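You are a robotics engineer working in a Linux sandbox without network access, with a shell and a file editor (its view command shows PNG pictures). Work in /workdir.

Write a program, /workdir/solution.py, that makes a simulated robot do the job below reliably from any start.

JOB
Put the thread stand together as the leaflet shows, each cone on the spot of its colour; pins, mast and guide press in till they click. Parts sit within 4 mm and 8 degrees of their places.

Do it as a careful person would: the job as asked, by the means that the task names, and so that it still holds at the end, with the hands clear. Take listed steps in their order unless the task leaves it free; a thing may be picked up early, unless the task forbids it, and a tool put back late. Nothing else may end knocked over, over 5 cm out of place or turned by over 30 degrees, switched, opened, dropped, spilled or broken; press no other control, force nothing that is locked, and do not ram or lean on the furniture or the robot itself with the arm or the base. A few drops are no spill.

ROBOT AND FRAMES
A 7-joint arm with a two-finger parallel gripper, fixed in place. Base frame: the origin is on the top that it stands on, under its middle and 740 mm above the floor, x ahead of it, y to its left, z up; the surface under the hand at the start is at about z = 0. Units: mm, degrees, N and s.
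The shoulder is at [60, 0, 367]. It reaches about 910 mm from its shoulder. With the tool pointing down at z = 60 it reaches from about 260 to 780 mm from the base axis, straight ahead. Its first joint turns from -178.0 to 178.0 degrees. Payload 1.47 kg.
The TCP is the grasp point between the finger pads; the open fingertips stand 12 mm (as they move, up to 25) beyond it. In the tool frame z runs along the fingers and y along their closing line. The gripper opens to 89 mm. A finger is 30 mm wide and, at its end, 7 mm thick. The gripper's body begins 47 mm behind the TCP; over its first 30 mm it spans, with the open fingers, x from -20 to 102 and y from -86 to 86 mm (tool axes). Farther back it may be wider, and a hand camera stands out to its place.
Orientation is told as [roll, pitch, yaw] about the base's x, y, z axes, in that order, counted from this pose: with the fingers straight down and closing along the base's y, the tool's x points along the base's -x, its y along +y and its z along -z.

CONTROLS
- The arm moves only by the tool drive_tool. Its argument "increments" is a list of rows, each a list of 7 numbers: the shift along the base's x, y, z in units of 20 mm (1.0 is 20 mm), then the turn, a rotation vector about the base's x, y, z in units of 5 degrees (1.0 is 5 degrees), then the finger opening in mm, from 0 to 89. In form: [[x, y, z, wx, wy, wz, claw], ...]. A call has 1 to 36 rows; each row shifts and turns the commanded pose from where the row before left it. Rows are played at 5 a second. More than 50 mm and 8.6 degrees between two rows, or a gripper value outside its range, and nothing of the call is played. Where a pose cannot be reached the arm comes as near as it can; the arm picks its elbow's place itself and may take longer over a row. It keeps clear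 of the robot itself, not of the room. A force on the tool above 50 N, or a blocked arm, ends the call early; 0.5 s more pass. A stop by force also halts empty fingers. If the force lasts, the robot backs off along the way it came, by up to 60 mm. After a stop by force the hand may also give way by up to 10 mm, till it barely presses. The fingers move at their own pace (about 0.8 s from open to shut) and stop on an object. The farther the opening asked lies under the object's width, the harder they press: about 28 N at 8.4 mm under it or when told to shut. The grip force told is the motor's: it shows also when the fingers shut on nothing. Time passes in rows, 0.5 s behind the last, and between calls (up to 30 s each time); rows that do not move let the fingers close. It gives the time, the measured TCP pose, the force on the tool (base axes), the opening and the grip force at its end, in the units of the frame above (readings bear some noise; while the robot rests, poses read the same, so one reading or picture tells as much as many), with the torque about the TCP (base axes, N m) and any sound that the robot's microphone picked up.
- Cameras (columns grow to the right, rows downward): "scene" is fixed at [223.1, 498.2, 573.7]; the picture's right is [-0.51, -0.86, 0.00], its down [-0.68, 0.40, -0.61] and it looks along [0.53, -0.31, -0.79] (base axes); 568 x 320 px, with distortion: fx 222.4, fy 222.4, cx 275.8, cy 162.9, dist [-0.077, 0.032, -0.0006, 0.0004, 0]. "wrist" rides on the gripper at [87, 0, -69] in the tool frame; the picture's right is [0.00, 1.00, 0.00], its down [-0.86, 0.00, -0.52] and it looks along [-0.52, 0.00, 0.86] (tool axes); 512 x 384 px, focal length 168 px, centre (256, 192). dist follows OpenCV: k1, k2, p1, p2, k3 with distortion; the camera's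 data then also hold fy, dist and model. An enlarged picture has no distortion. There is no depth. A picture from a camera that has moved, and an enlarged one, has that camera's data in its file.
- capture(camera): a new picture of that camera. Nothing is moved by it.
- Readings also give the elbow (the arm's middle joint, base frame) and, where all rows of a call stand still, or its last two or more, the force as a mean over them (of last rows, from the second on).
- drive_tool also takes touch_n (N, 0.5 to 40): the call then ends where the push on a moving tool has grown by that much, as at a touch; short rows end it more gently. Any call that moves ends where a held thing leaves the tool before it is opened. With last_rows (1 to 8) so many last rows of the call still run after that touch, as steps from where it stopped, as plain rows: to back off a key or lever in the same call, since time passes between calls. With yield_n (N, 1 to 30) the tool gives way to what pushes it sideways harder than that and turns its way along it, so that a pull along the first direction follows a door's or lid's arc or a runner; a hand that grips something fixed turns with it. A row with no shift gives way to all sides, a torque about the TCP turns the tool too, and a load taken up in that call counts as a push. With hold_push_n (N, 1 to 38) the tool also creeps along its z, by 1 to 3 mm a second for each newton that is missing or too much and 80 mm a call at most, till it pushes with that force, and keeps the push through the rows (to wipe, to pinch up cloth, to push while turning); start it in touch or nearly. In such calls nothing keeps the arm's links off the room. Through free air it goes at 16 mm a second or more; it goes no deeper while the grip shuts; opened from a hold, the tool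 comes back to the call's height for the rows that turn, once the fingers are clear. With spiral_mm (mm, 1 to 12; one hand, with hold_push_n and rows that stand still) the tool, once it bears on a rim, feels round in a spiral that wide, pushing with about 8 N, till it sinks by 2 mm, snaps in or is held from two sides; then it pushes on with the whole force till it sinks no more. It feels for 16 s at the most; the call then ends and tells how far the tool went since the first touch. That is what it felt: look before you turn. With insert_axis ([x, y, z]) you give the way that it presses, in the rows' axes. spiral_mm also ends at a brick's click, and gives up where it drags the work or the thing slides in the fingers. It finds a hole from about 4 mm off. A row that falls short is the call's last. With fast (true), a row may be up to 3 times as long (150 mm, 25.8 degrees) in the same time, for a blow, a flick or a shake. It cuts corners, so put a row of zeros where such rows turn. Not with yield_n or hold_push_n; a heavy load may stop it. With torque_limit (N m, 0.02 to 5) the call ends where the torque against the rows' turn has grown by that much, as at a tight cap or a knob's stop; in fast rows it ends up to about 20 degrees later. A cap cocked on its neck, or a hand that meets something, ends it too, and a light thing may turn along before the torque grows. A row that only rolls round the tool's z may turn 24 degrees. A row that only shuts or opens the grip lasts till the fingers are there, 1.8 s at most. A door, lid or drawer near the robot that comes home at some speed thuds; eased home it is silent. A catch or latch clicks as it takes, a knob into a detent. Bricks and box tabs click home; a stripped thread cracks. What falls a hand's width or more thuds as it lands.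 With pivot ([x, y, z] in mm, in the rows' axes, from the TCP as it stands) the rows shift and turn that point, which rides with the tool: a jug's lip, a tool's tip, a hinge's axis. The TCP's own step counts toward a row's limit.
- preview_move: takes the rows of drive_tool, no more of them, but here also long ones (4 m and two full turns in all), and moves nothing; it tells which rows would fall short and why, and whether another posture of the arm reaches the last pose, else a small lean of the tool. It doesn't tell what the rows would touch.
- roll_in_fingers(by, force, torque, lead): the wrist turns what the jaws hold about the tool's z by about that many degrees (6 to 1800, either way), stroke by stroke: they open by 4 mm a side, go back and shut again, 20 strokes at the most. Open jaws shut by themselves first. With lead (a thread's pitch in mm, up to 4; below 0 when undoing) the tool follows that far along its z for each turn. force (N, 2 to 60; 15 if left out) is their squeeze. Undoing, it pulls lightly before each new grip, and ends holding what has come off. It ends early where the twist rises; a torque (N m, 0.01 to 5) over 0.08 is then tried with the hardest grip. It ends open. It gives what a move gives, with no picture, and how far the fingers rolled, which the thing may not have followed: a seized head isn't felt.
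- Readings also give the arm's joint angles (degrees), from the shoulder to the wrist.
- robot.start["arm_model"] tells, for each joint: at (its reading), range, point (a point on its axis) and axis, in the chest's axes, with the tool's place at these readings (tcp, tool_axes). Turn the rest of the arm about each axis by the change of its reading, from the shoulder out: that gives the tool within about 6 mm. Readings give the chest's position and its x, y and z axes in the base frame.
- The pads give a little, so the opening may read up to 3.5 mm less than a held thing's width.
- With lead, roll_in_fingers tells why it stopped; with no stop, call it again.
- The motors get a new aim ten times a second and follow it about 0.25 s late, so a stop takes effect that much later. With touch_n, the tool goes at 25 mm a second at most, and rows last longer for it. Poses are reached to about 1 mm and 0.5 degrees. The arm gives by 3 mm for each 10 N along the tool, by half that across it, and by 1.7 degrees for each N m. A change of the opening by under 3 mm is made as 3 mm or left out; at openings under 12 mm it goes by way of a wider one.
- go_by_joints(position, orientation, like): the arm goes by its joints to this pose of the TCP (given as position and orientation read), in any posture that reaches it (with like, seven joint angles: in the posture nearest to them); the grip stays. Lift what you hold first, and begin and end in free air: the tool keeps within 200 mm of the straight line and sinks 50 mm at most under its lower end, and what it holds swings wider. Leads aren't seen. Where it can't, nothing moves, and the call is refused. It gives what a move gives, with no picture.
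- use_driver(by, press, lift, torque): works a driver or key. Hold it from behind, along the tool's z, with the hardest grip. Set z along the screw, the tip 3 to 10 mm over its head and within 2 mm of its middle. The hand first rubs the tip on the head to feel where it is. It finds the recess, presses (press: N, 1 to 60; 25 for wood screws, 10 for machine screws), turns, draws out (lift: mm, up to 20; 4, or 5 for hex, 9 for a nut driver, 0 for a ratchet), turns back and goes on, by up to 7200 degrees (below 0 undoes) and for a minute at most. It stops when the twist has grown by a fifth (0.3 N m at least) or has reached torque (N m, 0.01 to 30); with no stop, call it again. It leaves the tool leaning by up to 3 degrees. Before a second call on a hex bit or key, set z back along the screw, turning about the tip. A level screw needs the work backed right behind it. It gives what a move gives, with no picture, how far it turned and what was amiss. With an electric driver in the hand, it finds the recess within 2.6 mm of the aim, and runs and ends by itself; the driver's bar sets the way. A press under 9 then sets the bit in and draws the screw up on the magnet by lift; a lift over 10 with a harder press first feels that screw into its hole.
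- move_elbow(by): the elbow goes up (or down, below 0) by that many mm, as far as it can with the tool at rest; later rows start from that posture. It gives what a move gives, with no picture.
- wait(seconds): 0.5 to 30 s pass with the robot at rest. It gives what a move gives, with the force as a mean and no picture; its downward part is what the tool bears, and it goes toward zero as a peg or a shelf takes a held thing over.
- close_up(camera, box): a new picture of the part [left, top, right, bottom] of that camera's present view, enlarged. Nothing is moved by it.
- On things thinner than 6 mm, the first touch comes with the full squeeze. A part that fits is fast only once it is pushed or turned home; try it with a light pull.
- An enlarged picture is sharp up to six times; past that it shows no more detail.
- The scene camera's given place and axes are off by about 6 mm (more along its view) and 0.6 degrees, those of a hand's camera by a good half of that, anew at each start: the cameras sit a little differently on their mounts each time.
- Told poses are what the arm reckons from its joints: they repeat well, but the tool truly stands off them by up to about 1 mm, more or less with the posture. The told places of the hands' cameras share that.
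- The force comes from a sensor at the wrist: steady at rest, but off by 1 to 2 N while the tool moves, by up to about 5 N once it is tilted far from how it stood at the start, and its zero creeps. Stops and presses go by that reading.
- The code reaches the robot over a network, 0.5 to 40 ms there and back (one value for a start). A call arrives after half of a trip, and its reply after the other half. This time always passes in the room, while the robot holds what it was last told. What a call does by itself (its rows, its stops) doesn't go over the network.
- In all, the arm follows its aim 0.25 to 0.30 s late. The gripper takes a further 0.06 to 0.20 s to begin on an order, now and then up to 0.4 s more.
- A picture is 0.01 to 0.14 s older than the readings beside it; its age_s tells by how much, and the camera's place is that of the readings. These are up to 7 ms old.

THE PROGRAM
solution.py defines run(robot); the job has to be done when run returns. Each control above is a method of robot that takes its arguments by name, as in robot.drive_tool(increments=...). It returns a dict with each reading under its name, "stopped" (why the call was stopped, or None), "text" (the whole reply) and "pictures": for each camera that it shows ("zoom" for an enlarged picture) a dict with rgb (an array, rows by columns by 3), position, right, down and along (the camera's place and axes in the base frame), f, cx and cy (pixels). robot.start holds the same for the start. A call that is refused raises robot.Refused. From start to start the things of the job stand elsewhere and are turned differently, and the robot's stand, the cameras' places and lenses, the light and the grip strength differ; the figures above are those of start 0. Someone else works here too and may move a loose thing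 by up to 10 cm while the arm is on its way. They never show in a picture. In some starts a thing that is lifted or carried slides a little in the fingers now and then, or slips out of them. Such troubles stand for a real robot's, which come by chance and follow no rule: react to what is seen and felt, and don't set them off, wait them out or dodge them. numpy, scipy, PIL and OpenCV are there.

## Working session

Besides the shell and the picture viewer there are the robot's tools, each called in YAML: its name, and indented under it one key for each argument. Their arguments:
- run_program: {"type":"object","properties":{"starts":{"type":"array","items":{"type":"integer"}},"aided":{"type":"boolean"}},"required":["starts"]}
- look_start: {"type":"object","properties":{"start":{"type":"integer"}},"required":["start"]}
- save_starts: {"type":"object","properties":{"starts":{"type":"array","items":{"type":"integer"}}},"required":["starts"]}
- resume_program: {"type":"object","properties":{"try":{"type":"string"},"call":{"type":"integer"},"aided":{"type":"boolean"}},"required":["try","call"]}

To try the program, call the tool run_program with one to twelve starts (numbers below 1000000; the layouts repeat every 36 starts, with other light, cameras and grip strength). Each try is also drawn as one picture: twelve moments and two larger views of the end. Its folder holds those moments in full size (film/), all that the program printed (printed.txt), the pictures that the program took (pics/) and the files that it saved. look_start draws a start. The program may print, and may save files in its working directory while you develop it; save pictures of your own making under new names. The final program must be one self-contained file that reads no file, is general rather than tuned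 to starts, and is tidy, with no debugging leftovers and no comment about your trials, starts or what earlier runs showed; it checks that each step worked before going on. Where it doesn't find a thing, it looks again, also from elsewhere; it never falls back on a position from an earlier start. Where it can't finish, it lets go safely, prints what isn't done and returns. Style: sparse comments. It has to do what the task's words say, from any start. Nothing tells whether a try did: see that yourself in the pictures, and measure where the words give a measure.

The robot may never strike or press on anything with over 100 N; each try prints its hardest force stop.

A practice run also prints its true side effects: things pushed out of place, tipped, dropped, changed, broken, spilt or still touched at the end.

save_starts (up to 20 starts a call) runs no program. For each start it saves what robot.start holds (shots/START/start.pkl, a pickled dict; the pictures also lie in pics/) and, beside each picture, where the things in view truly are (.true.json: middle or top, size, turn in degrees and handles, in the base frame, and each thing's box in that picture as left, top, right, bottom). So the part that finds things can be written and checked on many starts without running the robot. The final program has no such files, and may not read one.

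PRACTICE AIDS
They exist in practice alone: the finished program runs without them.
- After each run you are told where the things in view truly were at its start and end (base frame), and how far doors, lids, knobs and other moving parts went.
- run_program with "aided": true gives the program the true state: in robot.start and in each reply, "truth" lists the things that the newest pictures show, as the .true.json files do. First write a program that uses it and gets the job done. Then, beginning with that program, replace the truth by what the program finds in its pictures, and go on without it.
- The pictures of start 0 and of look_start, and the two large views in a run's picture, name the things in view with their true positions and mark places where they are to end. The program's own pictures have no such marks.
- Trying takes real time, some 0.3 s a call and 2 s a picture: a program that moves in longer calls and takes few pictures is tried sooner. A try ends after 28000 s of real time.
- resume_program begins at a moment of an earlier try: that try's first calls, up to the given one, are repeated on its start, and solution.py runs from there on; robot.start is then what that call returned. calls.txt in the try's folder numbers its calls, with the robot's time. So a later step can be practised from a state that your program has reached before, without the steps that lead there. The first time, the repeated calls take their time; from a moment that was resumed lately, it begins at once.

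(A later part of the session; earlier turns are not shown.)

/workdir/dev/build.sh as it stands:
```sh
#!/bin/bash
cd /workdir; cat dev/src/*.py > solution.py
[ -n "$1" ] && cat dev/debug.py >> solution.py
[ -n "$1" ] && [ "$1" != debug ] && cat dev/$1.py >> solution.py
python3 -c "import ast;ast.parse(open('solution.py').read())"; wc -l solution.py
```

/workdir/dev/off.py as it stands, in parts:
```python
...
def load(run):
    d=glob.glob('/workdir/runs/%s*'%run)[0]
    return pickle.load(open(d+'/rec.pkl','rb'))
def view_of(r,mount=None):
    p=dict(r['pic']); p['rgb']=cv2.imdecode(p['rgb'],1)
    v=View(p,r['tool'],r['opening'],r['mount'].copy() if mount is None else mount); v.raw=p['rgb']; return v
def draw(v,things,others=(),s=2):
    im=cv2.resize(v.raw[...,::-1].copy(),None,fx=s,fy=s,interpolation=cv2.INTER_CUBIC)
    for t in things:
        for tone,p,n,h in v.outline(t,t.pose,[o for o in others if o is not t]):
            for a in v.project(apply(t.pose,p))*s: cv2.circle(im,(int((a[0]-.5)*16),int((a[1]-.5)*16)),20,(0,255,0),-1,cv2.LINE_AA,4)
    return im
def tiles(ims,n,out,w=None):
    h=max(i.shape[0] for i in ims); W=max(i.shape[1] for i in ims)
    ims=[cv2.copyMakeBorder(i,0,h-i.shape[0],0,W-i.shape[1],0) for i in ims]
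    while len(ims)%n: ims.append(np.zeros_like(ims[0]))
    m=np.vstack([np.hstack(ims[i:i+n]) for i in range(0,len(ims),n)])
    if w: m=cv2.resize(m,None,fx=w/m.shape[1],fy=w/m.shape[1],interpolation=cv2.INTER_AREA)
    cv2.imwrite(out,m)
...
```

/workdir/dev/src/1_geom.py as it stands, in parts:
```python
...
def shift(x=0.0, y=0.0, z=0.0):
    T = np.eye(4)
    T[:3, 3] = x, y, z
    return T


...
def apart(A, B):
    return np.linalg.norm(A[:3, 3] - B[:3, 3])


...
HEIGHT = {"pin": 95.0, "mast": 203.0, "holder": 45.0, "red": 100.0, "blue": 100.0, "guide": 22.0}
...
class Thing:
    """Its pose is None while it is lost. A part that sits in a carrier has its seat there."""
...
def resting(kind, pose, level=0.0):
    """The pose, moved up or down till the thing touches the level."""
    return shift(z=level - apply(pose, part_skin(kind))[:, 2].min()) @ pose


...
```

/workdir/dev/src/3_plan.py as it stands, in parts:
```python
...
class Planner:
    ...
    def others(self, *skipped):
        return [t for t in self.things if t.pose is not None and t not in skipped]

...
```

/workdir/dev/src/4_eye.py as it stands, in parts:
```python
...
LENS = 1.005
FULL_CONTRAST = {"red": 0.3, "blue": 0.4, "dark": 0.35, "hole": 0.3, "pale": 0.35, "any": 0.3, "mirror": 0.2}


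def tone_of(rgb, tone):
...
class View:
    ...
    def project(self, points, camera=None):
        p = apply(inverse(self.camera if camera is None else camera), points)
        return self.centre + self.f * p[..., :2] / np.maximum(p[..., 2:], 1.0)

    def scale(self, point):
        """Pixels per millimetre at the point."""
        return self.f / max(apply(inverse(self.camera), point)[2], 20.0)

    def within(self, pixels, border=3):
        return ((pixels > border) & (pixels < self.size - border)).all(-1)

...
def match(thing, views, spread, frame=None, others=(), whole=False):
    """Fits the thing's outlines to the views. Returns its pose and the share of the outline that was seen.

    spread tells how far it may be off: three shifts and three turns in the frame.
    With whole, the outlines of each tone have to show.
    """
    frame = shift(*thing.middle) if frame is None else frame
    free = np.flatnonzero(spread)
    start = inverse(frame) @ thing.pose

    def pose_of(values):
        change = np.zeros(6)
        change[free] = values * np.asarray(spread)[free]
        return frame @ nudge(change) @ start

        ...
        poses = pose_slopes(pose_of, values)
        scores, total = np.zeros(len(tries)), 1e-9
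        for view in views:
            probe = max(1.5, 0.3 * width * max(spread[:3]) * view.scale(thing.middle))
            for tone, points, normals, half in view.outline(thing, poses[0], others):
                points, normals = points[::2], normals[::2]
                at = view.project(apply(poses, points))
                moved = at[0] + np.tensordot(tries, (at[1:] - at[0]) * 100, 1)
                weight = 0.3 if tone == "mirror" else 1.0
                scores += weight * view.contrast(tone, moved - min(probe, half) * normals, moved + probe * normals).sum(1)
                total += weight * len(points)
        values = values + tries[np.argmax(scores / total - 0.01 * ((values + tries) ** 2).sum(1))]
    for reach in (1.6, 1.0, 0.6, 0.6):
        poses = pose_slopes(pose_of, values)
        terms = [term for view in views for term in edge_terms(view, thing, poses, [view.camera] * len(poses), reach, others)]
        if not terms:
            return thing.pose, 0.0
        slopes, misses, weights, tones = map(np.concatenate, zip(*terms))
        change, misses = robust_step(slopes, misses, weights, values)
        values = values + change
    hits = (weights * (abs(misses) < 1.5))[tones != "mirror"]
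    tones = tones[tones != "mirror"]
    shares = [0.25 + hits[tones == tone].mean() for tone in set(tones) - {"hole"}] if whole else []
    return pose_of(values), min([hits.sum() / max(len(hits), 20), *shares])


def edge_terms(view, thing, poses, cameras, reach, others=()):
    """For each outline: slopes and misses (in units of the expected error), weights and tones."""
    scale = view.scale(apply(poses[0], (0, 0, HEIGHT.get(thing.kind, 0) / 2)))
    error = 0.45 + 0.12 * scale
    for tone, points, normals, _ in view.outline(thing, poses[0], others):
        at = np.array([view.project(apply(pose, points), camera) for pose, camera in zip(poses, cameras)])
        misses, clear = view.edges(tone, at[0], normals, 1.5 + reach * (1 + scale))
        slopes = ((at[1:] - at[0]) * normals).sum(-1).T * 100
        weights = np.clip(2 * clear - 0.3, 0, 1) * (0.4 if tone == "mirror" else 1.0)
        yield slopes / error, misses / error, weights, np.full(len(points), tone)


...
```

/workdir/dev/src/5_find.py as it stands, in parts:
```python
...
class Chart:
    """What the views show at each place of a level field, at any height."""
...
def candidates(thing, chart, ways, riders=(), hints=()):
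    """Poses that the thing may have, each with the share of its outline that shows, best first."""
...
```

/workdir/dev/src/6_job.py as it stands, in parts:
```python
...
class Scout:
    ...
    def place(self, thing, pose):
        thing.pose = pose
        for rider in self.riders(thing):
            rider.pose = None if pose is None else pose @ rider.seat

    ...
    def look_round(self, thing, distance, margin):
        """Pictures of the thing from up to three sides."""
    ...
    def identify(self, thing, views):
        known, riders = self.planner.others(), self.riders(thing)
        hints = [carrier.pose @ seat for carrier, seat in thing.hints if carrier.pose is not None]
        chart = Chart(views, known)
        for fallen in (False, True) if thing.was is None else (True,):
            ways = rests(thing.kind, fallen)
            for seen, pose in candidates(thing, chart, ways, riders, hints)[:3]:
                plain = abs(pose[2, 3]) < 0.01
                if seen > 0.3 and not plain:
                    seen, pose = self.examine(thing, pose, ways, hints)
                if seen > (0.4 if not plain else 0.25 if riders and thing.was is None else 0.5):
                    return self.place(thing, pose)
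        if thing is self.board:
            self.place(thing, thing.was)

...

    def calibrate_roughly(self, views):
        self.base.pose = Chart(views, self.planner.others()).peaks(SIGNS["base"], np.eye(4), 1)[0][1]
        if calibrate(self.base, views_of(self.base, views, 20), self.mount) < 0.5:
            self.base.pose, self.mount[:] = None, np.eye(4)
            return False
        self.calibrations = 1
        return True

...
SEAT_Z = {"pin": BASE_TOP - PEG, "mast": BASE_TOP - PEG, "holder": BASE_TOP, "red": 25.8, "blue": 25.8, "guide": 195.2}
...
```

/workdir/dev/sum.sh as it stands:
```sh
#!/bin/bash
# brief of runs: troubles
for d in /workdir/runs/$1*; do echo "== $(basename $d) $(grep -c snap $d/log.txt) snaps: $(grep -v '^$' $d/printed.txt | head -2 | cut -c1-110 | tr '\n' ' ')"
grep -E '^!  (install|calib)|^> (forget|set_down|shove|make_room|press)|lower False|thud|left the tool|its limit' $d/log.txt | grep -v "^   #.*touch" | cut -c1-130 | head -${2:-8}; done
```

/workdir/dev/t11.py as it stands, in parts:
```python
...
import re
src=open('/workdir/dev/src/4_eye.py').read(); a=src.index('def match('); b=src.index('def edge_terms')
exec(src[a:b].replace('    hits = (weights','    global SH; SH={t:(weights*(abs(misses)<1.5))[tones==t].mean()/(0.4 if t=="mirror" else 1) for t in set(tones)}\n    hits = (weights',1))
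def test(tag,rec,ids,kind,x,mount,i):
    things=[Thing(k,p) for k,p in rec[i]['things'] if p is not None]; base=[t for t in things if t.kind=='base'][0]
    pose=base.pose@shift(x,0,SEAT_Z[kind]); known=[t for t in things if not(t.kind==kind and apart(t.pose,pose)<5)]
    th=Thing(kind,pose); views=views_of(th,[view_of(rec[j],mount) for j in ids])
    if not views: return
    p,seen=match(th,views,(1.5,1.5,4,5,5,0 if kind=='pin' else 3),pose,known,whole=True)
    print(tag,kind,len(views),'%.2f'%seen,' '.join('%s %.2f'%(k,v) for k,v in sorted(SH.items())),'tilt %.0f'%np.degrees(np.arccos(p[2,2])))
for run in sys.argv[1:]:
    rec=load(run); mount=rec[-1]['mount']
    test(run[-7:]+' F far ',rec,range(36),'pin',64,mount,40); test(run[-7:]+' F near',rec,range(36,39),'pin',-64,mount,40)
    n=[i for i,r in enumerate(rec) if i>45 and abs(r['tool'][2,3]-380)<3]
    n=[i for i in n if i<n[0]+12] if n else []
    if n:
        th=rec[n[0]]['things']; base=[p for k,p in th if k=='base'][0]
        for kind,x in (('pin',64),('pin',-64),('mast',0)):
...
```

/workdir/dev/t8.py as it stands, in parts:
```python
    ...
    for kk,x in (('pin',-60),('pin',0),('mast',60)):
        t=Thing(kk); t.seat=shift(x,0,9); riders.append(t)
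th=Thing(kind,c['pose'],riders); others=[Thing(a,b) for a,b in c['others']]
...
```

```bash
cd /workdir; python3 - <<'E'
s=open('dev/t11.py').read()
a=s.index('for run in sys.argv')
s=s[:a].replace("base=[t for t in things if t.kind=='base'][0]","base=[t for t in things if t.kind=='board'][0]").replace("shift(x,0,SEAT_Z[kind])","shift(x,0,9)")+'''
for run in sys.argv[1:]:
    rec=load(run); mount=rec[-1]['mount']
    for kind,x in (('pin',-60),('pin',0),('mast',60)): test(run[-7:]+' T',rec,range(36),kind,x,mount,38)
    n=[i for i,r in enumerate(rec) if i>45 and abs(r['tool'][2,3]-380)<3]
    if n: test(run[-7:]+' F',rec,[i for i in n if i<n[0]+12],'pin',-60,mount,n[0])
'''
open('dev/t12.py','w').write(s)
E
export OMP_NUM_THREADS=1 OPENBLAS_NUM_THREADS=1; python3 dev/t12.py 014_start6 014_start8 016_start15 015_start21 015_start22 016_start26 016_start28 015_start18 | sort -k2,3 -s | cut -c3-
```

```text
tart6 F pin 2 0.25 any 0.41 mirror 0.02 pale 0.00 tilt 0
tart8 F pin 4 0.29 any 0.37 mirror 0.03 pale 0.09 tilt 2
art21 F pin 2 0.25 any 0.49 mirror 0.03 pale 0.00 tilt 1
art22 F pin 4 0.29 any 0.40 mirror 0.03 pale 0.13 tilt 1
art26 F pin 1 0.25 any 0.42 mirror 0.02 pale 0.00 tilt 1
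art28 F pin 3 0.31 any 0.40 mirror 0.52 pale 0.08 tilt 5
art18 F pin 2 0.27 any 0.51 mirror 0.02 pale 0.02 tilt 3
tart6 T mast 5 0.51 dark 0.91 mirror 0.73 pale 0.26 tilt 0
tart8 T mast 4 0.56 dark 0.86 mirror 0.74 pale 0.35 tilt 0
art15 T mast 4 0.66 dark 0.81 mirror 0.30 pale 0.42 tilt 4
art21 T mast 5 0.71 dark 0.92 mirror 0.56 pale 0.49 tilt 0
art22 T mast 4 0.35 dark 0.84 mirror 0.82 pale 0.10 tilt 0
art26 T mast 4 0.70 dark 0.96 mirror 0.59 pale 0.49 tilt 0
art28 T mast 3 0.68 dark 0.95 mirror 0.67 pale 0.45 tilt 0
art18 T mast 4 0.25 dark 0.87 mirror 0.79 pale 0.00 tilt 0
tart6 T pin 6 0.38 any 0.75 mirror 0.72 pale 0.12 tilt 0
tart6 T pin 6 0.62 any 0.78 mirror 0.67 pale 0.37 tilt 0
tart8 T pin 5 0.59 any 0.72 mirror 0.66 pale 0.36 tilt 2
tart8 T pin 6 0.42 any 0.63 mirror 0.83 pale 0.17 tilt 0
art15 T pin 3 0.51 any 0.70 mirror 0.24 pale 0.26 tilt 1
art15 T pin 4 0.51 any 0.56 mirror 0.15 pale 0.38 tilt 1
art21 T pin 6 0.44 any 0.66 mirror 0.64 pale 0.19 tilt 1
art21 T pin 5 0.50 any 0.65 mirror 0.58 pale 0.33 tilt 1
art22 T pin 5 0.50 any 0.83 mirror 0.71 pale 0.25 tilt 0
art22 T pin 6 0.48 any 0.66 mirror 0.68 pale 0.23 tilt 0
art26 T pin 6 0.55 any 0.71 mirror 0.67 pale 0.30 tilt 0
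art26 T pin 5 0.51 any 0.63 mirror 0.62 pale 0.29 tilt 0
art28 T pin 5 0.44 any 0.79 mirror 0.63 pale 0.19 tilt 0
art28 T pin 4 0.51 any 0.65 mirror 0.63 pale 0.29 tilt 0
art18 T pin 3 0.75 any 0.88 mirror 0.48 pale 0.50 tilt 2
art18 T pin 4 0.63 any 0.72 mirror 0.15 pale 0.46 tilt 1
```

```bash
cd /workdir; python3 - <<'E'
p='dev/src/4_eye.py'; s=open(p).read()
a=s.index('    hits = (weights * (abs(misses) < 1.5))[tones != "mirror"]'); b=s.index('def edge_terms')
s=s[:a]+'''    hits = weights * (abs(misses) < 1.5)
    sure = tones != "mirror"
    seen = hits[sure].sum() / max(sure.sum(), 20)
    if whole:
        shares = [hits[tones == tone].mean() / WEIGHT.get(tone, 1) for tone in set(tones) - {"any", "hole"}]
        seen = min(seen, np.mean(shares or 0))
    return pose_of(values), seen


'''+s[b:]
s=s.replace("With whole, the outlines of each tone have to show.","With whole, a few clear edges don't make up for outlines that are missing.")
s=s.replace('weight = 0.3 if tone == "mirror" else 1.0','weight = WEIGHT.get(tone, 1)')
s=s.replace('* (0.4 if tone == "mirror" else 1.0)','* WEIGHT.get(tone, 1)')
s=s.replace('''"any": 0.3, "mirror": 0.2}
''','''"any": 0.3, "mirror": 0.2}
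WEIGHT = {"mirror": 0.35}
''')
open(p,'w').write(s)
p='dev/src/6_job.py'; s=open(p).read()
s=s.replace("if seen > 0.3 and not plain:","if seen > 0.25 and not plain:")
a=s.index('        thing.pose = pose\n        views, middle'); b=s.index('    def calibrate_roughly')
s=s[:a]+'''        seen = 0.0
        for _ in range(2):
            guess = Thing(thing.kind, pose)
            thing.pose = pose
            views = self.look_round(thing, 100 + HEIGHT[thing.kind] / 3, 30)
            thing.pose = None
            chart = Chart(views, self.planner.others(), guess.middle, (150, 150))
            found = views and candidates(thing, chart, ways, hints=[hint for hint in hints if apart(hint, pose) < 30])
            if not found:
                break
            seen, pose = found[0]
            if seen < 0.4 or np.linalg.norm(Thing(thing.kind, pose).middle - guess.middle) < 25:
                break
        grounded = resting(thing.kind, pose)
        return seen, grounded if grounded[2, 3] > pose[2, 3] else pose

'''+s[b:]
open(p,'w').write(s)
E
export OMP_NUM_THREADS=1 OPENBLAS_NUM_THREADS=1; python3 dev/t10.py 016_start28:pin:79-81:c 016_start26:pin:42-53 016_start28:pin:41-52 014_start8:mast:73-75:c 014_start8:mast:61-72; grep -n "fit.*mast" runs/014_start8/log.txt | awk '{print $3,$4,$7}' | tr '\n' ';'
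```

```text
016_start28 pin 79 1s
   0.44 err [-5.6, 5.7, 1.4] axis [0.68, -0.73, -0.07] tilt 94
   0.36 err [-5.5, 5.9, 0.5] axis [-0.68, 0.73, 0.03] tilt 94
   0.34 err [13.9, -12.8, -9.8] axis [-0.69, 0.69, 0.22] tilt 94
   0.26 err [9.8, 44.2, 2.4] axis [-0.25, -0.96, 0.11] tilt 94
016_start26 pin 42 6s
   0.41 err [0.4, -1.2, -1.3] axis [0.25, -0.97, -0.06] tilt 91
   0.38 err [-1.8, -0.3, 7.4] axis [0.26, -0.94, -0.2] tilt 91
   0.37 err [0.5, -1.5, -0.6] axis [-0.26, 0.96, 0.12] tilt 91
   0.36 err [-2.1, -0.2, 8.8] axis [0.26, -0.94, -0.22] tilt 91
016_start28 pin 41 5s
   0.50 err [0.8, 1.2, -0.9] axis [0.67, 0.74, -0.08] tilt 92
   0.49 err [1.0, 1.2, -0.7] axis [-0.66, -0.74, 0.14] tilt 92
   0.45 err [0.0, -0.4, 0.3] axis [0.0, 0.0, 1.0] tilt 0
   0.31 err [128.6, -136.9, 28.1] axis [-0.08, -0.02, 1.0] tilt 92
014_start8 mast 73 1s
   0.78 err [-0.1, 0.2, 0.5] axis [-0.16, -0.18, 0.97] tilt 14
   0.28 err [-20.6, -5.4, -90.9] axis [-0.77, -0.62, 0.15] tilt 14
   0.27 err [-21.4, -4.8, -102.5] axis [-0.78, -0.63, 0.02] tilt 14
   0.22 err [-21.1, -6.8, -82.4] axis [-0.78, -0.62, 0.06] tilt 14
014_start8 mast 61 4s
   0.50 err [0.1, -0.3, 0.1] axis [0.01, 0.0, 1.0] tilt 0
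   0.31 err [-12.0, -259.1, 1.7] axis [0.13, 0.05, 0.99] tilt 14
   0.18 err [25.4, -259.5, -80.4] axis [-0.48, -0.88, -0.03] tilt 14
   0.13 err [-40.6, -142.3, -91.4] axis [-0.98, 0.19, 0.08] tilt 14
v60 n1 0.83;v63 n4 0.60;v67 n2 0.42;v63 n3 0.12;v63 n3 0.09;v63 n5 0.16;v63 n4 0.08;v63 n5 0.17;v63 n4 0.09;v63 n4 0.08;v63 n4 0.08;v63 n4 0.11;v63 n4 0.18;v75 n3 0.56;v75 n3 0.13;v75 n3 0.17;v75 n3 0.08;v75 n3 0.06;v75 n2 0.02;v75 n3 0.15;v75 n3 0.11;v76 n1 0.07;v75 n2 0.11;v76 n2 0.03;v78 n1 0.85;v82 n1 0.85;v84 n1 0.88;v86 n1 0.71;
```

```bash
cd /workdir; export OMP_NUM_THREADS=1 OPENBLAS_NUM_THREADS=1; python3 dev/t10.py 014_start8:mast:62-72; dev/build.sh debug; rm -rf runs/00[1-9]*/pics runs/01[0-5]*/pics; du -sh runs
```

```text
014_start8 mast 62 3s
   0.60 err [-0.0, 0.2, 0.6] axis [-0.17, -0.18, 0.97] tilt 14
   0.31 err [-12.0, -259.1, 1.7] axis [0.13, 0.05, 0.99] tilt 14
   0.15 err [19.1, -244.6, -80.3] axis [-0.35, -0.94, 0.03] tilt 14
   0.14 err [-33.5, -198.3, -81.4] axis [-0.89, -0.46, 0.01] tilt 14
1668 solution.py
1.3G	runs
```

run_program:
  starts: [23,24,25,26,27,29]
  aided: true

```text
start 23: the program ran to its end; ended at 600 s after 618 calls; force stops 0; side effects: none; picture: runs/017_start23/film.png
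truly, at the start (base frame, mm): thread stand base middle [382.0, 11.0, 11.0], turned -49.0 degrees; cone holder middle [230.0, -88.0, 23.0], turned 43.0 degrees; red thread cone middle [500.0, -287.0, 50.0], turned 130.0 degrees; cone holder middle [190.0, 83.0, 23.0], turned -56.0 degrees; blue thread cone middle [595.0, -150.0, 50.0], turned 165.0 degrees; spool pin middle [195.0, 302.0, 57.0], turned -41.0 degrees; spool pin middle [240.0, 262.0, 57.0], turned -41.0 degrees; stand mast middle [285.0, 223.0, 111.0], turned -41.0 degrees; thread guide middle [364.0, -195.0, 11.0], turned 95.0 degrees; leaflet middle [564.0, 168.0, 133.0], turned -44.0 degrees; parts board middle [240.0, 262.0, 11.0], turned -41.0 degrees
truly, at the end (base frame, mm): thread stand base middle [382.0, 11.0, 11.0], turned -49.0 degrees; cone holder middle [340.0, 59.0, 44.0], turned 98.0 degrees; red thread cone middle [341.0, 59.0, 76.0], turned 179.0 degrees; cone holder middle [424.0, -38.0, 44.0], turned -90.0 degrees; blue thread cone middle [424.0, -38.0, 76.0], turned 163.0 degrees; spool pin middle [424.0, -38.0, 56.0], turned -99.0 degrees; stand mast middle [382.0, 11.0, 110.0], turned -49.0 degrees; thread guide middle [382.0, 11.0, 206.0], turned 131.0 degrees; leaflet middle [564.0, 168.0, 133.0], turned -44.0 degrees
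The thread stand is together.

start 24: the program ran to its end; ended at 1023 s after 898 calls; force stops 0; side effects: none; picture: runs/017_start24/film.png
truly, at the start (base frame, mm): thread stand base middle [49.0, -250.0, 11.0], turned 2.0 degrees; cone holder middle [266.0, 51.0, 23.0], turned -91.0 degrees; red thread cone middle [325.0, -438.0, 50.0], turned 73.0 degrees; cone holder middle [194.0, -64.0, 23.0], turned 1.0 degrees; blue thread cone middle [190.0, -362.0, 50.0], turned 66.0 degrees; spool pin middle [323.0, -30.0, 57.0], turned -91.0 degrees; spool pin middle [322.0, -90.0, 57.0], turned -91.0 degrees; stand mast middle [322.0, -150.0, 111.0], turned -91.0 degrees; thread guide middle [134.0, -500.0, 11.0], turned -106.0 degrees; leaflet middle [494.0, -233.0, 133.0], turned -95.0 degrees; parts board middle [322.0, -90.0, 11.0], turned -91.0 degrees
truly, at the end (base frame, mm): thread stand base middle [49.0, -250.0, 11.0], turned 2.0 degrees; cone holder middle [266.0, 51.0, 23.0], turned -91.0 degrees; red thread cone middle [325.0, -438.0, 50.0], turned 73.0 degrees; cone holder middle [194.0, -64.0, 23.0], turned 1.0 degrees; blue thread cone middle [190.0, -362.0, 50.0], turned 66.0 degrees; spool pin middle [-15.0, -253.0, 57.0], turned 158.0 degrees; spool pin middle [115.0, -248.0, 56.0], turned 157.0 degrees; stand mast middle [98.0, -233.0, 30.0], turned -83.0 degrees; thread guide middle [134.0, -500.0, 11.0], turned -106.0 degrees
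Stopped: the mast cannot be found. Not put on: mast, cone holder, cone holder, red cone, blue cone, thread guide.

start 25: the program ran to its end; ended at 581 s after 604 calls; force stops 0; side effects: none; picture: runs/017_start25/film.png
truly, at the start (base frame, mm): thread stand base middle [387.0, 28.0, 11.0], turned 45.0 degrees; cone holder middle [170.0, 131.0, 23.0], turned 124.0 degrees; red thread cone middle [564.0, 20.0, 50.0], turned -78.0 degrees; cone holder middle [265.0, 103.0, 23.0], turned 25.0 degrees; blue thread cone middle [497.0, -301.0, 50.0], turned -140.0 degrees; spool pin middle [254.0, 278.0, 57.0], turned -28.0 degrees; spool pin middle [307.0, 249.0, 57.0], turned -28.0 degrees; stand mast middle [360.0, 221.0, 111.0], turned -28.0 degrees; thread guide middle [299.0, -175.0, 11.0], turned -92.0 degrees; leaflet middle [569.0, 241.0, 133.0], turned -46.0 degrees
truly, at the end (base frame, mm): thread stand base middle [387.0, 28.0, 11.0], turned 45.0 degrees; cone holder middle [432.0, 74.0, 44.0], turned 116.0 degrees; red thread cone middle [342.0, -17.0, 76.0], turned -85.0 degrees; cone holder middle [342.0, -17.0, 44.0], turned -70.0 degrees; blue thread cone middle [430.0, 74.0, 76.0], turned -96.0 degrees; spool pin middle [432.0, 74.0, 57.0], turned -63.0 degrees; stand mast middle [387.0, 28.0, 110.0], turned -134.0 degrees; thread guide middle [387.0, 28.0, 206.0], turned 45.0 degrees; leaflet middle [569.0, 241.0, 133.0], turned -46.0 degrees; parts board middle [307.0, 249.0, 11.0], turned -28.0 degrees
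The thread stand is together.

start 26: the program ran to its end; ended at 1223 s after 1540 calls; force stops 0; side effects: none; picture: runs/017_start26/film.png
truly, at the start (base frame, mm): thread stand base middle [355.0, -233.0, 11.0], turned -165.0 degrees; cone holder middle [613.0, -102.0, 23.0], turned -60.0 degrees; red thread cone middle [528.0, -351.0, 50.0], turned -44.0 degrees; cone holder middle [471.0, -3.0, 23.0], turned -110.0 degrees; blue thread cone middle [746.0, -193.0, 50.0], turned 0.0 degrees; spool pin middle [296.0, 202.0, 57.0], turned -40.0 degrees; spool pin middle [342.0, 164.0, 57.0], turned -40.0 degrees; stand mast middle [388.0, 125.0, 111.0], turned -40.0 degrees; thread guide middle [591.0, -271.0, 11.0], turned 120.0 degrees; parts board middle [342.0, 164.0, 11.0], turned -40.0 degrees; leaflet middle [644.0, 93.0, 133.0], turned -44.0 degrees
truly, at the end (base frame, mm): thread stand base middle [355.0, -233.0, 11.0], turned -165.0 degrees; cone holder middle [613.0, -102.0, 23.0], turned -60.0 degrees; red thread cone middle [528.0, -351.0, 50.0], turned -44.0 degrees; cone holder middle [471.0, -3.0, 23.0], turned -110.0 degrees; blue thread cone middle [746.0, -193.0, 50.0], turned 0.0 degrees; spool pin middle [417.0, -216.0, 56.0], turned -103.0 degrees; spool pin middle [293.0, -249.0, 56.0], turned -132.0 degrees; stand mast middle [500.0, -164.0, 9.0], turned -180.0 degrees; thread guide middle [591.0, -271.0, 11.0], turned 120.0 degrees; leaflet middle [644.0, 93.0, 133.0], turned -44.0 degrees; parts board middle [342.0, 164.0, 11.0], turned -40.0 degrees
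Stopped: it does not go on. Not put on: mast, cone holder, cone holder, red cone, blue cone, thread guide.

start 27: the program ran to its end; ended at 302 s after 336 calls; force stops 0; side effects: none; picture: runs/017_start27/film.png
truly, at the start (base frame, mm): thread stand base middle [468.0, -147.0, 11.0], turned -79.0 degrees; cone holder middle [292.0, 208.0, 23.0], turned 36.0 degrees; red thread cone middle [414.0, -411.0, 50.0], turned -57.0 degrees; cone holder middle [287.0, -10.0, 23.0], turned 90.0 degrees; blue thread cone middle [317.0, -303.0, 50.0], turned -131.0 degrees; spool pin middle [306.0, 112.0, 57.0], turned -46.0 degrees; spool pin middle [348.0, 69.0, 57.0], turned -46.0 degrees; stand mast middle [390.0, 26.0, 111.0], turned -46.0 degrees; thread guide middle [655.0, -396.0, 11.0], turned 113.0 degrees; leaflet middle [593.0, 65.0, 133.0], turned -48.0 degrees; parts board middle [348.0, 69.0, 11.0], turned -46.0 degrees
truly, at the end (base frame, mm): thread stand base middle [468.0, -147.0, 11.0], turned -79.0 degrees; cone holder middle [237.0, 243.0, 23.0], turned 36.0 degrees; red thread cone middle [414.0, -411.0, 50.0], turned -57.0 degrees; cone holder middle [287.0, -10.0, 23.0], turned 90.0 degrees; blue thread cone middle [317.0, -303.0, 50.0], turned -131.0 degrees; spool pin middle [456.0, -84.0, 56.0], turned 16.0 degrees; spool pin middle [384.0, 40.0, 70.0], turned -48.0 degrees; stand mast middle [390.0, 26.0, 111.0], turned -46.0 degrees; thread guide middle [655.0, -396.0, 11.0], turned 113.0 degrees
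Stopped: the spool pin cannot be found. Not put on: spool pin, mast, cone holder, cone holder, red cone, blue cone, thread guide.

start 29: the program ran to its end; ended at 606 s after 638 calls; force stops 0; side effects: none; picture: runs/017_start29/film.png
truly, at the start (base frame, mm): thread stand base middle [384.0, -38.0, 11.0], turned 32.0 degrees; cone holder middle [441.0, 177.0, 23.0], turned 75.0 degrees; red thread cone middle [656.0, 38.0, 50.0], turned 56.0 degrees; cone holder middle [251.0, 95.0, 23.0], turned 17.0 degrees; blue thread cone middle [549.0, 67.0, 50.0], turned 161.0 degrees; spool pin middle [165.0, 321.0, 57.0], turned -47.0 degrees; spool pin middle [205.0, 276.0, 57.0], turned -47.0 degrees; stand mast middle [246.0, 232.0, 111.0], turned -47.0 degrees; thread guide middle [569.0, -167.0, 11.0], turned -174.0 degrees
truly, at the end (base frame, mm): thread stand base middle [384.0, -38.0, 11.0], turned 32.0 degrees; cone holder middle [330.0, -72.0, 44.0], turned 26.0 degrees; red thread cone middle [330.0, -72.0, 76.0], turned 35.0 degrees; cone holder middle [438.0, -4.0, 44.0], turned -2.0 degrees; blue thread cone middle [438.0, -4.0, 76.0], turned 160.0 degrees; spool pin middle [438.0, -4.0, 56.0], turned -125.0 degrees; stand mast middle [384.0, -38.0, 110.0], turned -148.0 degrees; thread guide middle [384.0, -38.0, 206.0], turned -148.0 degrees
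The thread stand is together.
```

```bash
cd /workdir; dev/sum.sh 017 14 | cut -c1-120
```

```text
== 017_start23 4 snaps: The thread stand is together. 
== 017_start24 2 snaps: Stopped: the mast cannot be found. Not put on: mast, cone holder, cone holder, red cone, blue co
!  install Setback something is in the way
!  install Setback something is in the way
!  install Setback something is in the way
!  install Setback something is in the way
!  install Setback something is in the way
   #305 drive 4 [49.8, -250.8, 249.7] F [0.0, 0.5, 0.1] w 0.0 22.8 stopped in row 4: the held thing left the tool; the c
!  install Lost mast
> forget mast call 305
!  install Lost base
> forget base call 366
!  install Lost base
> forget base call 395
   #397 drive 6 [29.7, -249.9, 356.0] F [0.2, 0.3, 0.1] w 0.0 22.8 heard: thud stopped in row 5: the held thing left the
> forget mast call 397
== 017_start25 4 snaps: The thread stand is together. 
== 017_start26 2 snaps: Stopped: it does not go on. Not put on: mast, cone holder, cone holder, red cone, blue cone, thr
> press pin call 156
   #286 drive 18 [409.5, -109.9, 270.9] F [0.1, -0.3, -0.1] w 0.0 22.6 heard: thud stopped in row 12: the held thing lef
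!  install Lost mast
> forget mast call 286
< lower False
< lower False
< lower False
< lower False
< lower False
< lower False
< lower False
!  install Setback it does not go on
< lower False
< lower False
== 017_start27 1 snaps: Stopped: the spool pin cannot be found. Not put on: spool pin, mast, cone holder, cone holder, r
> forget holder call 111
!  install Setback something has been moved
   #212 drive 10 [419.8, -7.3, 343.5] F [-0.5, -0.3, -0.4] w 0.0 22.8 heard: thud stopped in row 4: the held thing left 
!  install Lost pin
> forget pin call 212
== 017_start29 4 snaps: The thread stand is together. 
   #373 drive 7 [363.2, 63.6, 187.2] F [0.4, -0.3, -0.5] w 0.0 20.1 heard: thud stopped in row 4: the held thing left th
!  install Lost holder
> forget holder call 373
```

```bash
cd /workdir; awk '/> install mast/{f=1} f{print; n++} n>48{exit}' runs/017_start24/log.txt | grep -v " aud" | cut -c1-175
```

```text
> install mast call 222
> take mast call 222
   #223 drive 2 [116.3, -259.9, 144.0] F [0.3, 0.2, 0.3] w 35.6 0.1 
> plan mast call 223
< plan 174 90 0 6.0 True
   #226 drive 4 [116.3, -259.5, 283.8] F [0.0, 0.3, -0.1] w 35.6 0.1 
   #227 drive 13 [320.8, -150.3, 283.8] F [0.2, 0.0, 0.2] w 35.6 0.2 
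   #230 drive [0.1, 0.5, -29.8] [319.8, -150.0, 254.1] F [-0.2, 0.1, 0.2] w 35.6 0.0 
 fit v60 n1 mast seen 0.74 at [321.2, -150.2, 110.5] tilt 0 moved [0.5, -0.1, 0.0] [0.0, 0.0, 0.5] err [-0.8, -0.2, -0.5] tilt 0 dyaw 0.8
   #233 drive 7 [322.1, -150.1, 221.5] F [-0.1, 0.1, 0.2] w 35.6 0.1 
   #236 drive 7 [321.0, -150.2, 188.4] F [0.1, 0.1, 0.3] w 35.6 0.1 
   #237 drive 2 [321.0, -150.2, 188.5] F [0.0, 0.4, 0.4] w 12.1 27.9 
   #238 drive 4 [321.3, -150.6, 209.0] F [0.1, 0.5, 0.3] w 12.1 20.6 
   #240 drive 4 [321.0, -150.0, 331.7] F [0.2, 0.2, -0.5] w 12.1 27.5 
   #241 drive 14 [48.9, -249.7, 330.8] F [0.0, 0.2, -0.7] w 12.1 28.1 
   #244 drive 3 [48.7, -249.5, 241.7] F [0.1, 0.3, -0.4] w 12.1 28.1 
> put call 244
 fit v63 n1 base seen 1.00 at [49.4, -249.8, 21.3] tilt 0 moved [0.6, -0.2, 0.0] [0.0, 0.0, 0.0] err [0.4, 0.2, 10.3] tilt 0 dyaw 0.1
 fit v64 n1 mast seen 0.22 at [48.7, -249.7, 160.9] tilt 0 moved [-0.4, -0.2, -2.1] [-0.1, 0.1, -0.0] err [-0.3, 0.3, 26.9] tilt 0 dyaw 0.2
   #249 drive 9 [49.2, -250.2, 218.5] F [0.0, 0.4, 0.8] w 12.1 27.8 stopped in row 8: the force on the tool changed by as much as was aske
   #250 drive 4 [49.3, -249.6, 238.2] F [0.1, 0.5, -0.5] w 12.1 27.6 
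!  put Setback something is in the way
!  install Setback something is in the way
> install mast call 250
   #252 drive [0.1, -0.2, 3.1] [49.5, -250.3, 241.3] F [-0.1, 0.3, -0.6] w 12.1 28.2 
> put call 254
 fit v66 n1 base seen 1.00 at [49.3, -249.9, 21.3] tilt 0 moved [-0.1, -0.2, 0.0] [0.0, 0.0, -0.0] err [0.3, 0.1, 10.3] tilt 0 dyaw 0.1
 fit v67 n1 mast seen 0.69 at [49.6, -252.8, 151.9] tilt 2 moved [-0.3, -5.7, -10.8] [-1.8, 0.1, -0.0] err [-0.4, -1.8, 18.9] tilt 0 dyaw -0.0
   #259 drive 6 [49.5, -250.8, 230.1] F [-0.2, 0.6, 1.1] w 12.1 27.9 stopped in row 5: the force on the tool changed by as much as was aske
   #260 drive 4 [49.4, -250.0, 249.6] F [0.1, 0.5, -0.5] w 12.1 27.6 
!  put Setback something is in the way
!  install Setback something is in the way
> install mast call 260
   #262 drive [-0.0, -0.3, 2.6] [49.5, -250.7, 252.5] F [0.1, 0.6, -0.4] w 12.1 28.4 
```

View /workdir/runs/017_start24/film.png

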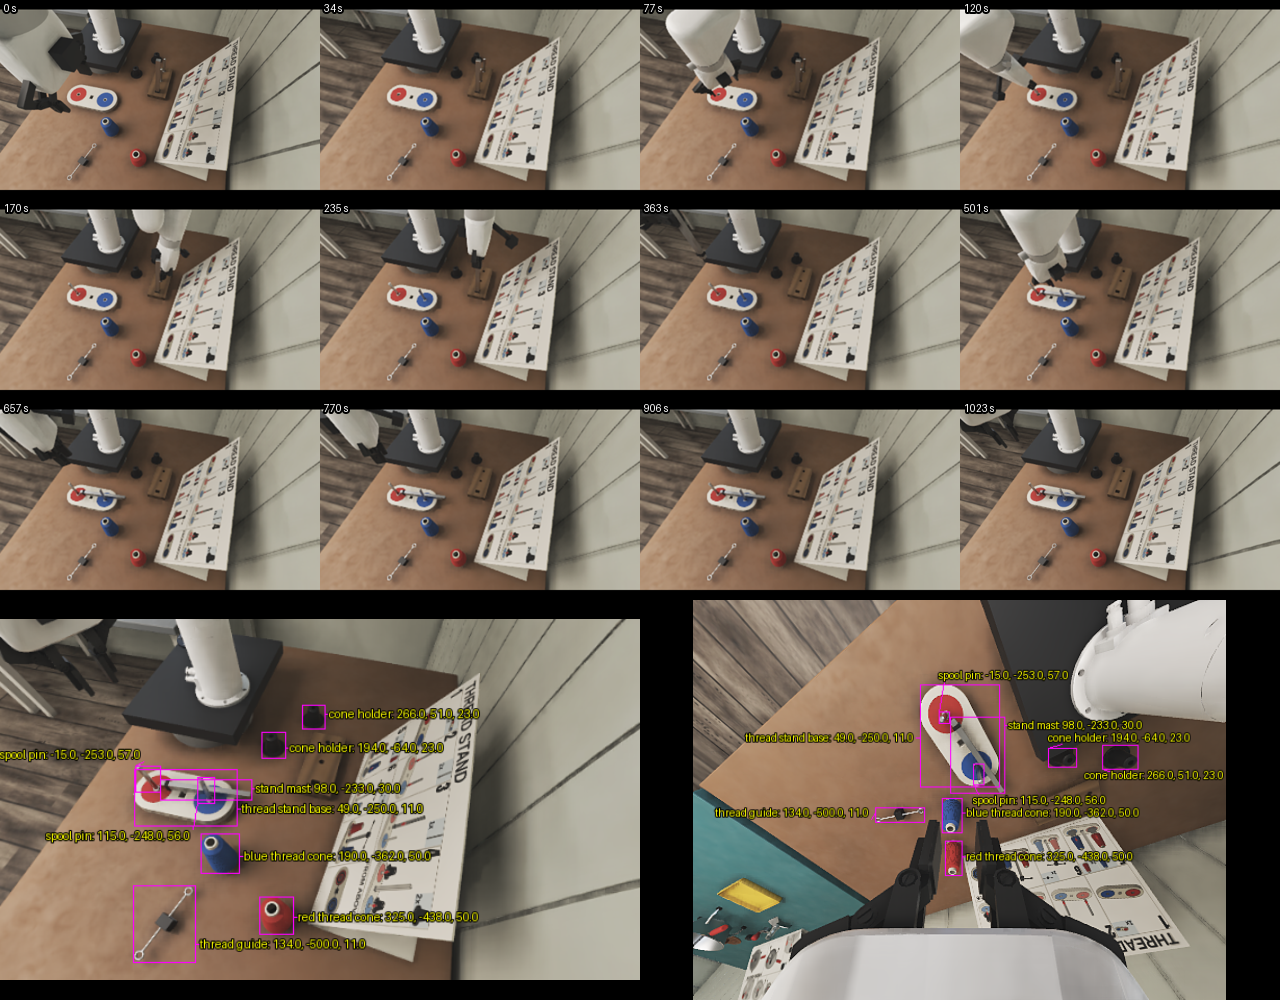

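```bash
cd /workdir; F(){ grep -v "^   #\| aud" | cut -c1-165 | awk -v t=$1 '$1!="fit" || $6>t' | grep -v "fit.* base"; }; awk '/forget mast call 397/{f=1} f{print}' runs/017_start24/log.txt | F 0.26 | head -22; echo; awk '/forget mast call 286/{f=1} f{print}' runs/017_start26/log.txt | F 0.28 | head -24; echo;  awk '/forget pin call 212/{f=1} f{print}' runs/017_start27/log.txt | F 0.26 | head -20
```

```text
> forget mast call 397
> survey 340 380 90 call 397
> identify base call 419
> identify mast call 419
 fit v125 n4 mast seen 0.29 at [49.3, -256.8, 112.5] tilt 5 moved [0.5, 1.1, 2.6] [4.7, 0.1, -0.2] err [-48.7, -23.8, 82.5] tilt 91 dyaw 84.9
 fit v125 n4 mast seen 0.29 at [49.3, -256.8, 112.5] tilt 5 moved [0.5, 1.1, 2.6] [4.7, 0.1, -0.2] err [-48.7, -23.8, 82.5] tilt 91 dyaw 84.9
 fit v125 n4 mast seen 0.54 at [97.8, -234.0, 31.0] tilt 91 moved [-1.4, 8.4, 4.2] [0.3, 1.5, -5.2] err [-0.2, -1.0, 1.0] tilt 91 dyaw 70.1
 fit v125 n5 mast seen 0.34 at [128.8, -227.8, 19.5] tilt 99 moved [-4.2, 15.3, 5.1] [-1.0, 2.0, -7.3] err [30.8, 5.2, -10.5] tilt 91 dyaw -84.5
 fit v125 n4 mast seen 0.42 at [90.4, -232.2, 19.6] tilt 85 moved [4.6, 13.9, 4.0] [1.1, -1.8, 5.7] err [-7.6, 0.8, -10.4] tilt 91 dyaw 80.3
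> examine mast call 419
 fit v130 n3 mast seen 0.50 at [96.2, -231.1, 27.7] tilt 91 moved [2.4, 2.5, 0.2] [1.0, 1.2, -1.4] err [-1.8, 1.9, -2.3] tilt 91 dyaw 43.1
 fit v130 n3 mast seen 0.29 at [186.3, -220.7, 27.2] tilt 90 moved [-5.5, -13.3, -2.0] [0.6, 0.2, 6.6] err [88.3, 12.3, -2.8] tilt 91 dyaw 10.6
 fit v130 n3 mast seen 0.44 at [95.1, -232.1, 18.8] tilt 97 moved [1.9, -1.6, 1.0] [-0.1, 0.2, 2.1] err [-2.9, 0.9, -11.2] tilt 91 dyaw -89.9
> install mast call 434
> take mast call 434
> plan mast call 435
< plan 180 0 50 27.0 True
 fit v132 n1 mast seen 0.29 at [96.3, -233.7, 27.7] tilt 91 moved [-0.0, -1.7, 0.0] [-0.0, -0.0, -0.5] err [-1.7, -0.7, -2.3] tilt 91 dyaw 42.6
!  take Lost mast
!  install Lost mast
> forget mast call 444
> survey 340 380 90 call 444

> forget mast call 286
> survey 340 380 90 call 286
> identify mast call 310
 fit v65 n3 mast seen 0.30 at [387.9, 124.6, 111.4] tilt 1 moved [0.1, 1.2, 0.9] [0.5, 0.4, -0.0] err [29.9, 280.6, 86.4] tilt 81 dyaw -34.4
 fit v65 n4 mast seen 0.42 at [360.3, -152.4, 30.0] tilt 87 moved [-3.5, 2.1, -5.1] [-3.2, 0.6, 3.7] err [2.3, 3.6, 5.0] tilt 81 dyaw 87.4
 fit v65 n4 mast seen 0.44 at [360.1, -154.3, 22.5] tilt 81 moved [-5.4, 0.2, 0.0] [-2.5, -3.1, 5.2] err [2.1, 1.7, -2.5] tilt 81 dyaw -69.0
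 fit v65 n4 mast seen 0.42 at [360.3, -152.8, 20.1] tilt 99 moved [-11.9, -1.2, 6.2] [-2.8, -4.5, -4.6] err [2.3, 3.2, -4.9] tilt 81 dyaw -63.8
 fit v65 n4 mast seen 0.43 at [358.0, -156.3, 8.9] tilt 92 moved [-3.6, -2.0, 4.0] [1.8, -0.9, 2.5] err [-0.0, -0.3, -16.1] tilt 81 dyaw 69.6
> examine mast call 310
 fit v76 n3 mast seen 0.33 at [358.3, -155.9, 25.4] tilt 82 moved [6.6, 1.7, -18.5] [-8.3, -0.1, -1.5] err [0.3, 0.1, 0.4] tilt 81 dyaw -83.9
 fit v76 n3 mast seen 0.41 at [356.3, -155.6, 25.2] tilt 82 moved [-6.6, -4.6, 3.8] [-1.5, -0.9, 5.0] err [-1.7, 0.4, 0.2] tilt 81 dyaw -82.6
 fit v76 n3 mast seen 0.33 at [356.2, -155.9, 19.7] tilt 85 moved [0.6, 3.6, -19.5] [-11.9, 0.7, 0.8] err [-1.8, 0.1, -5.3] tilt 81 dyaw -82.1
 fit v76 n3 mast seen 0.34 at [361.1, -155.8, 10.5] tilt 91 moved [2.8, -2.9, 4.4] [1.2, -0.1, -1.1] err [3.1, 0.2, -14.5] tilt 81 dyaw 89.0
> install mast call 325
> take mast call 325
> plan mast call 326
< plan 80 180 -50 27.0 True
 fit v80 n1 mast seen 0.44 at [359.4, -155.7, 25.2] tilt 82 moved [3.7, -0.2, 0.0] [0.0, 0.0, -0.3] err [1.4, 0.3, 0.2] tilt 81 dyaw -82.9
> put call 351
> lower mast 8.7 call 364
> push 11.29418654292046 9 call 364
< push 5.0
< lower False
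> lower mast 8.7 call 380

> forget pin call 212
> survey 340 380 90 call 212
> identify pin call 236
> survey 340 380 90 call 236
> identify pin call 283
> survey 470 340 90 call 283
> identify pin call 335
mount [1.02, 0.03, 7.9] [-0.05, 0.06, 0.04]
```

```bash
cd /workdir; python3 - <<'E'
exec(open('/workdir/dev/off.py').read())
a=load('017_start24'); b=load('017_start26'); c=load('017_start27')
def best(rec,i,kind,upto=None):
    cs=[c for j in range(i,(upto or i)+1) for c in rec[j]['calls'] if c['kind']==kind]
    return max(cs,key=lambda c:c['seen']) if cs else None
def im(rec,i,c):
    v=view_of(rec[i]); return draw(v,[Thing(c['kind'],c['pose'])],[Thing(k,p) for k,p in c['others']],1) if c else v.raw[...,::-1]
ca=best(a,130,'mast'); cb=best(b,76,'mast')
ims=[im(a,i,ca) for i in ca['views']]+[im(a,132,best(a,132,'mast'))]+[im(b,i,cb) for i in cb['views']]+[im(b,84,best(b,84,'mast'))]
p=np.array([384,40,70.]); vs=[(i,view_of(r)) for i,r in enumerate(c) if i>52]
vs=sorted([(i,v) for i,v in vs if v.within(v.project(p),40)],key=lambda x:-x[1].scale(p))[:4]; print([i for i,v in vs])
for i,v in vs:
    q=v.project(p).astype(int); lo=np.clip(q-(96,72),0,v.size-(192,144)); ims.append(cv2.resize(v.raw[lo[1]:lo[1]+144,lo[0]:lo[0]+192,::-1],(512,384),interpolation=cv2.INTER_CUBIC))
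tiles(ims,4,'/workdir/dev/a.png',1800)
E
```

```text
[68, 67, 93, 117]
```

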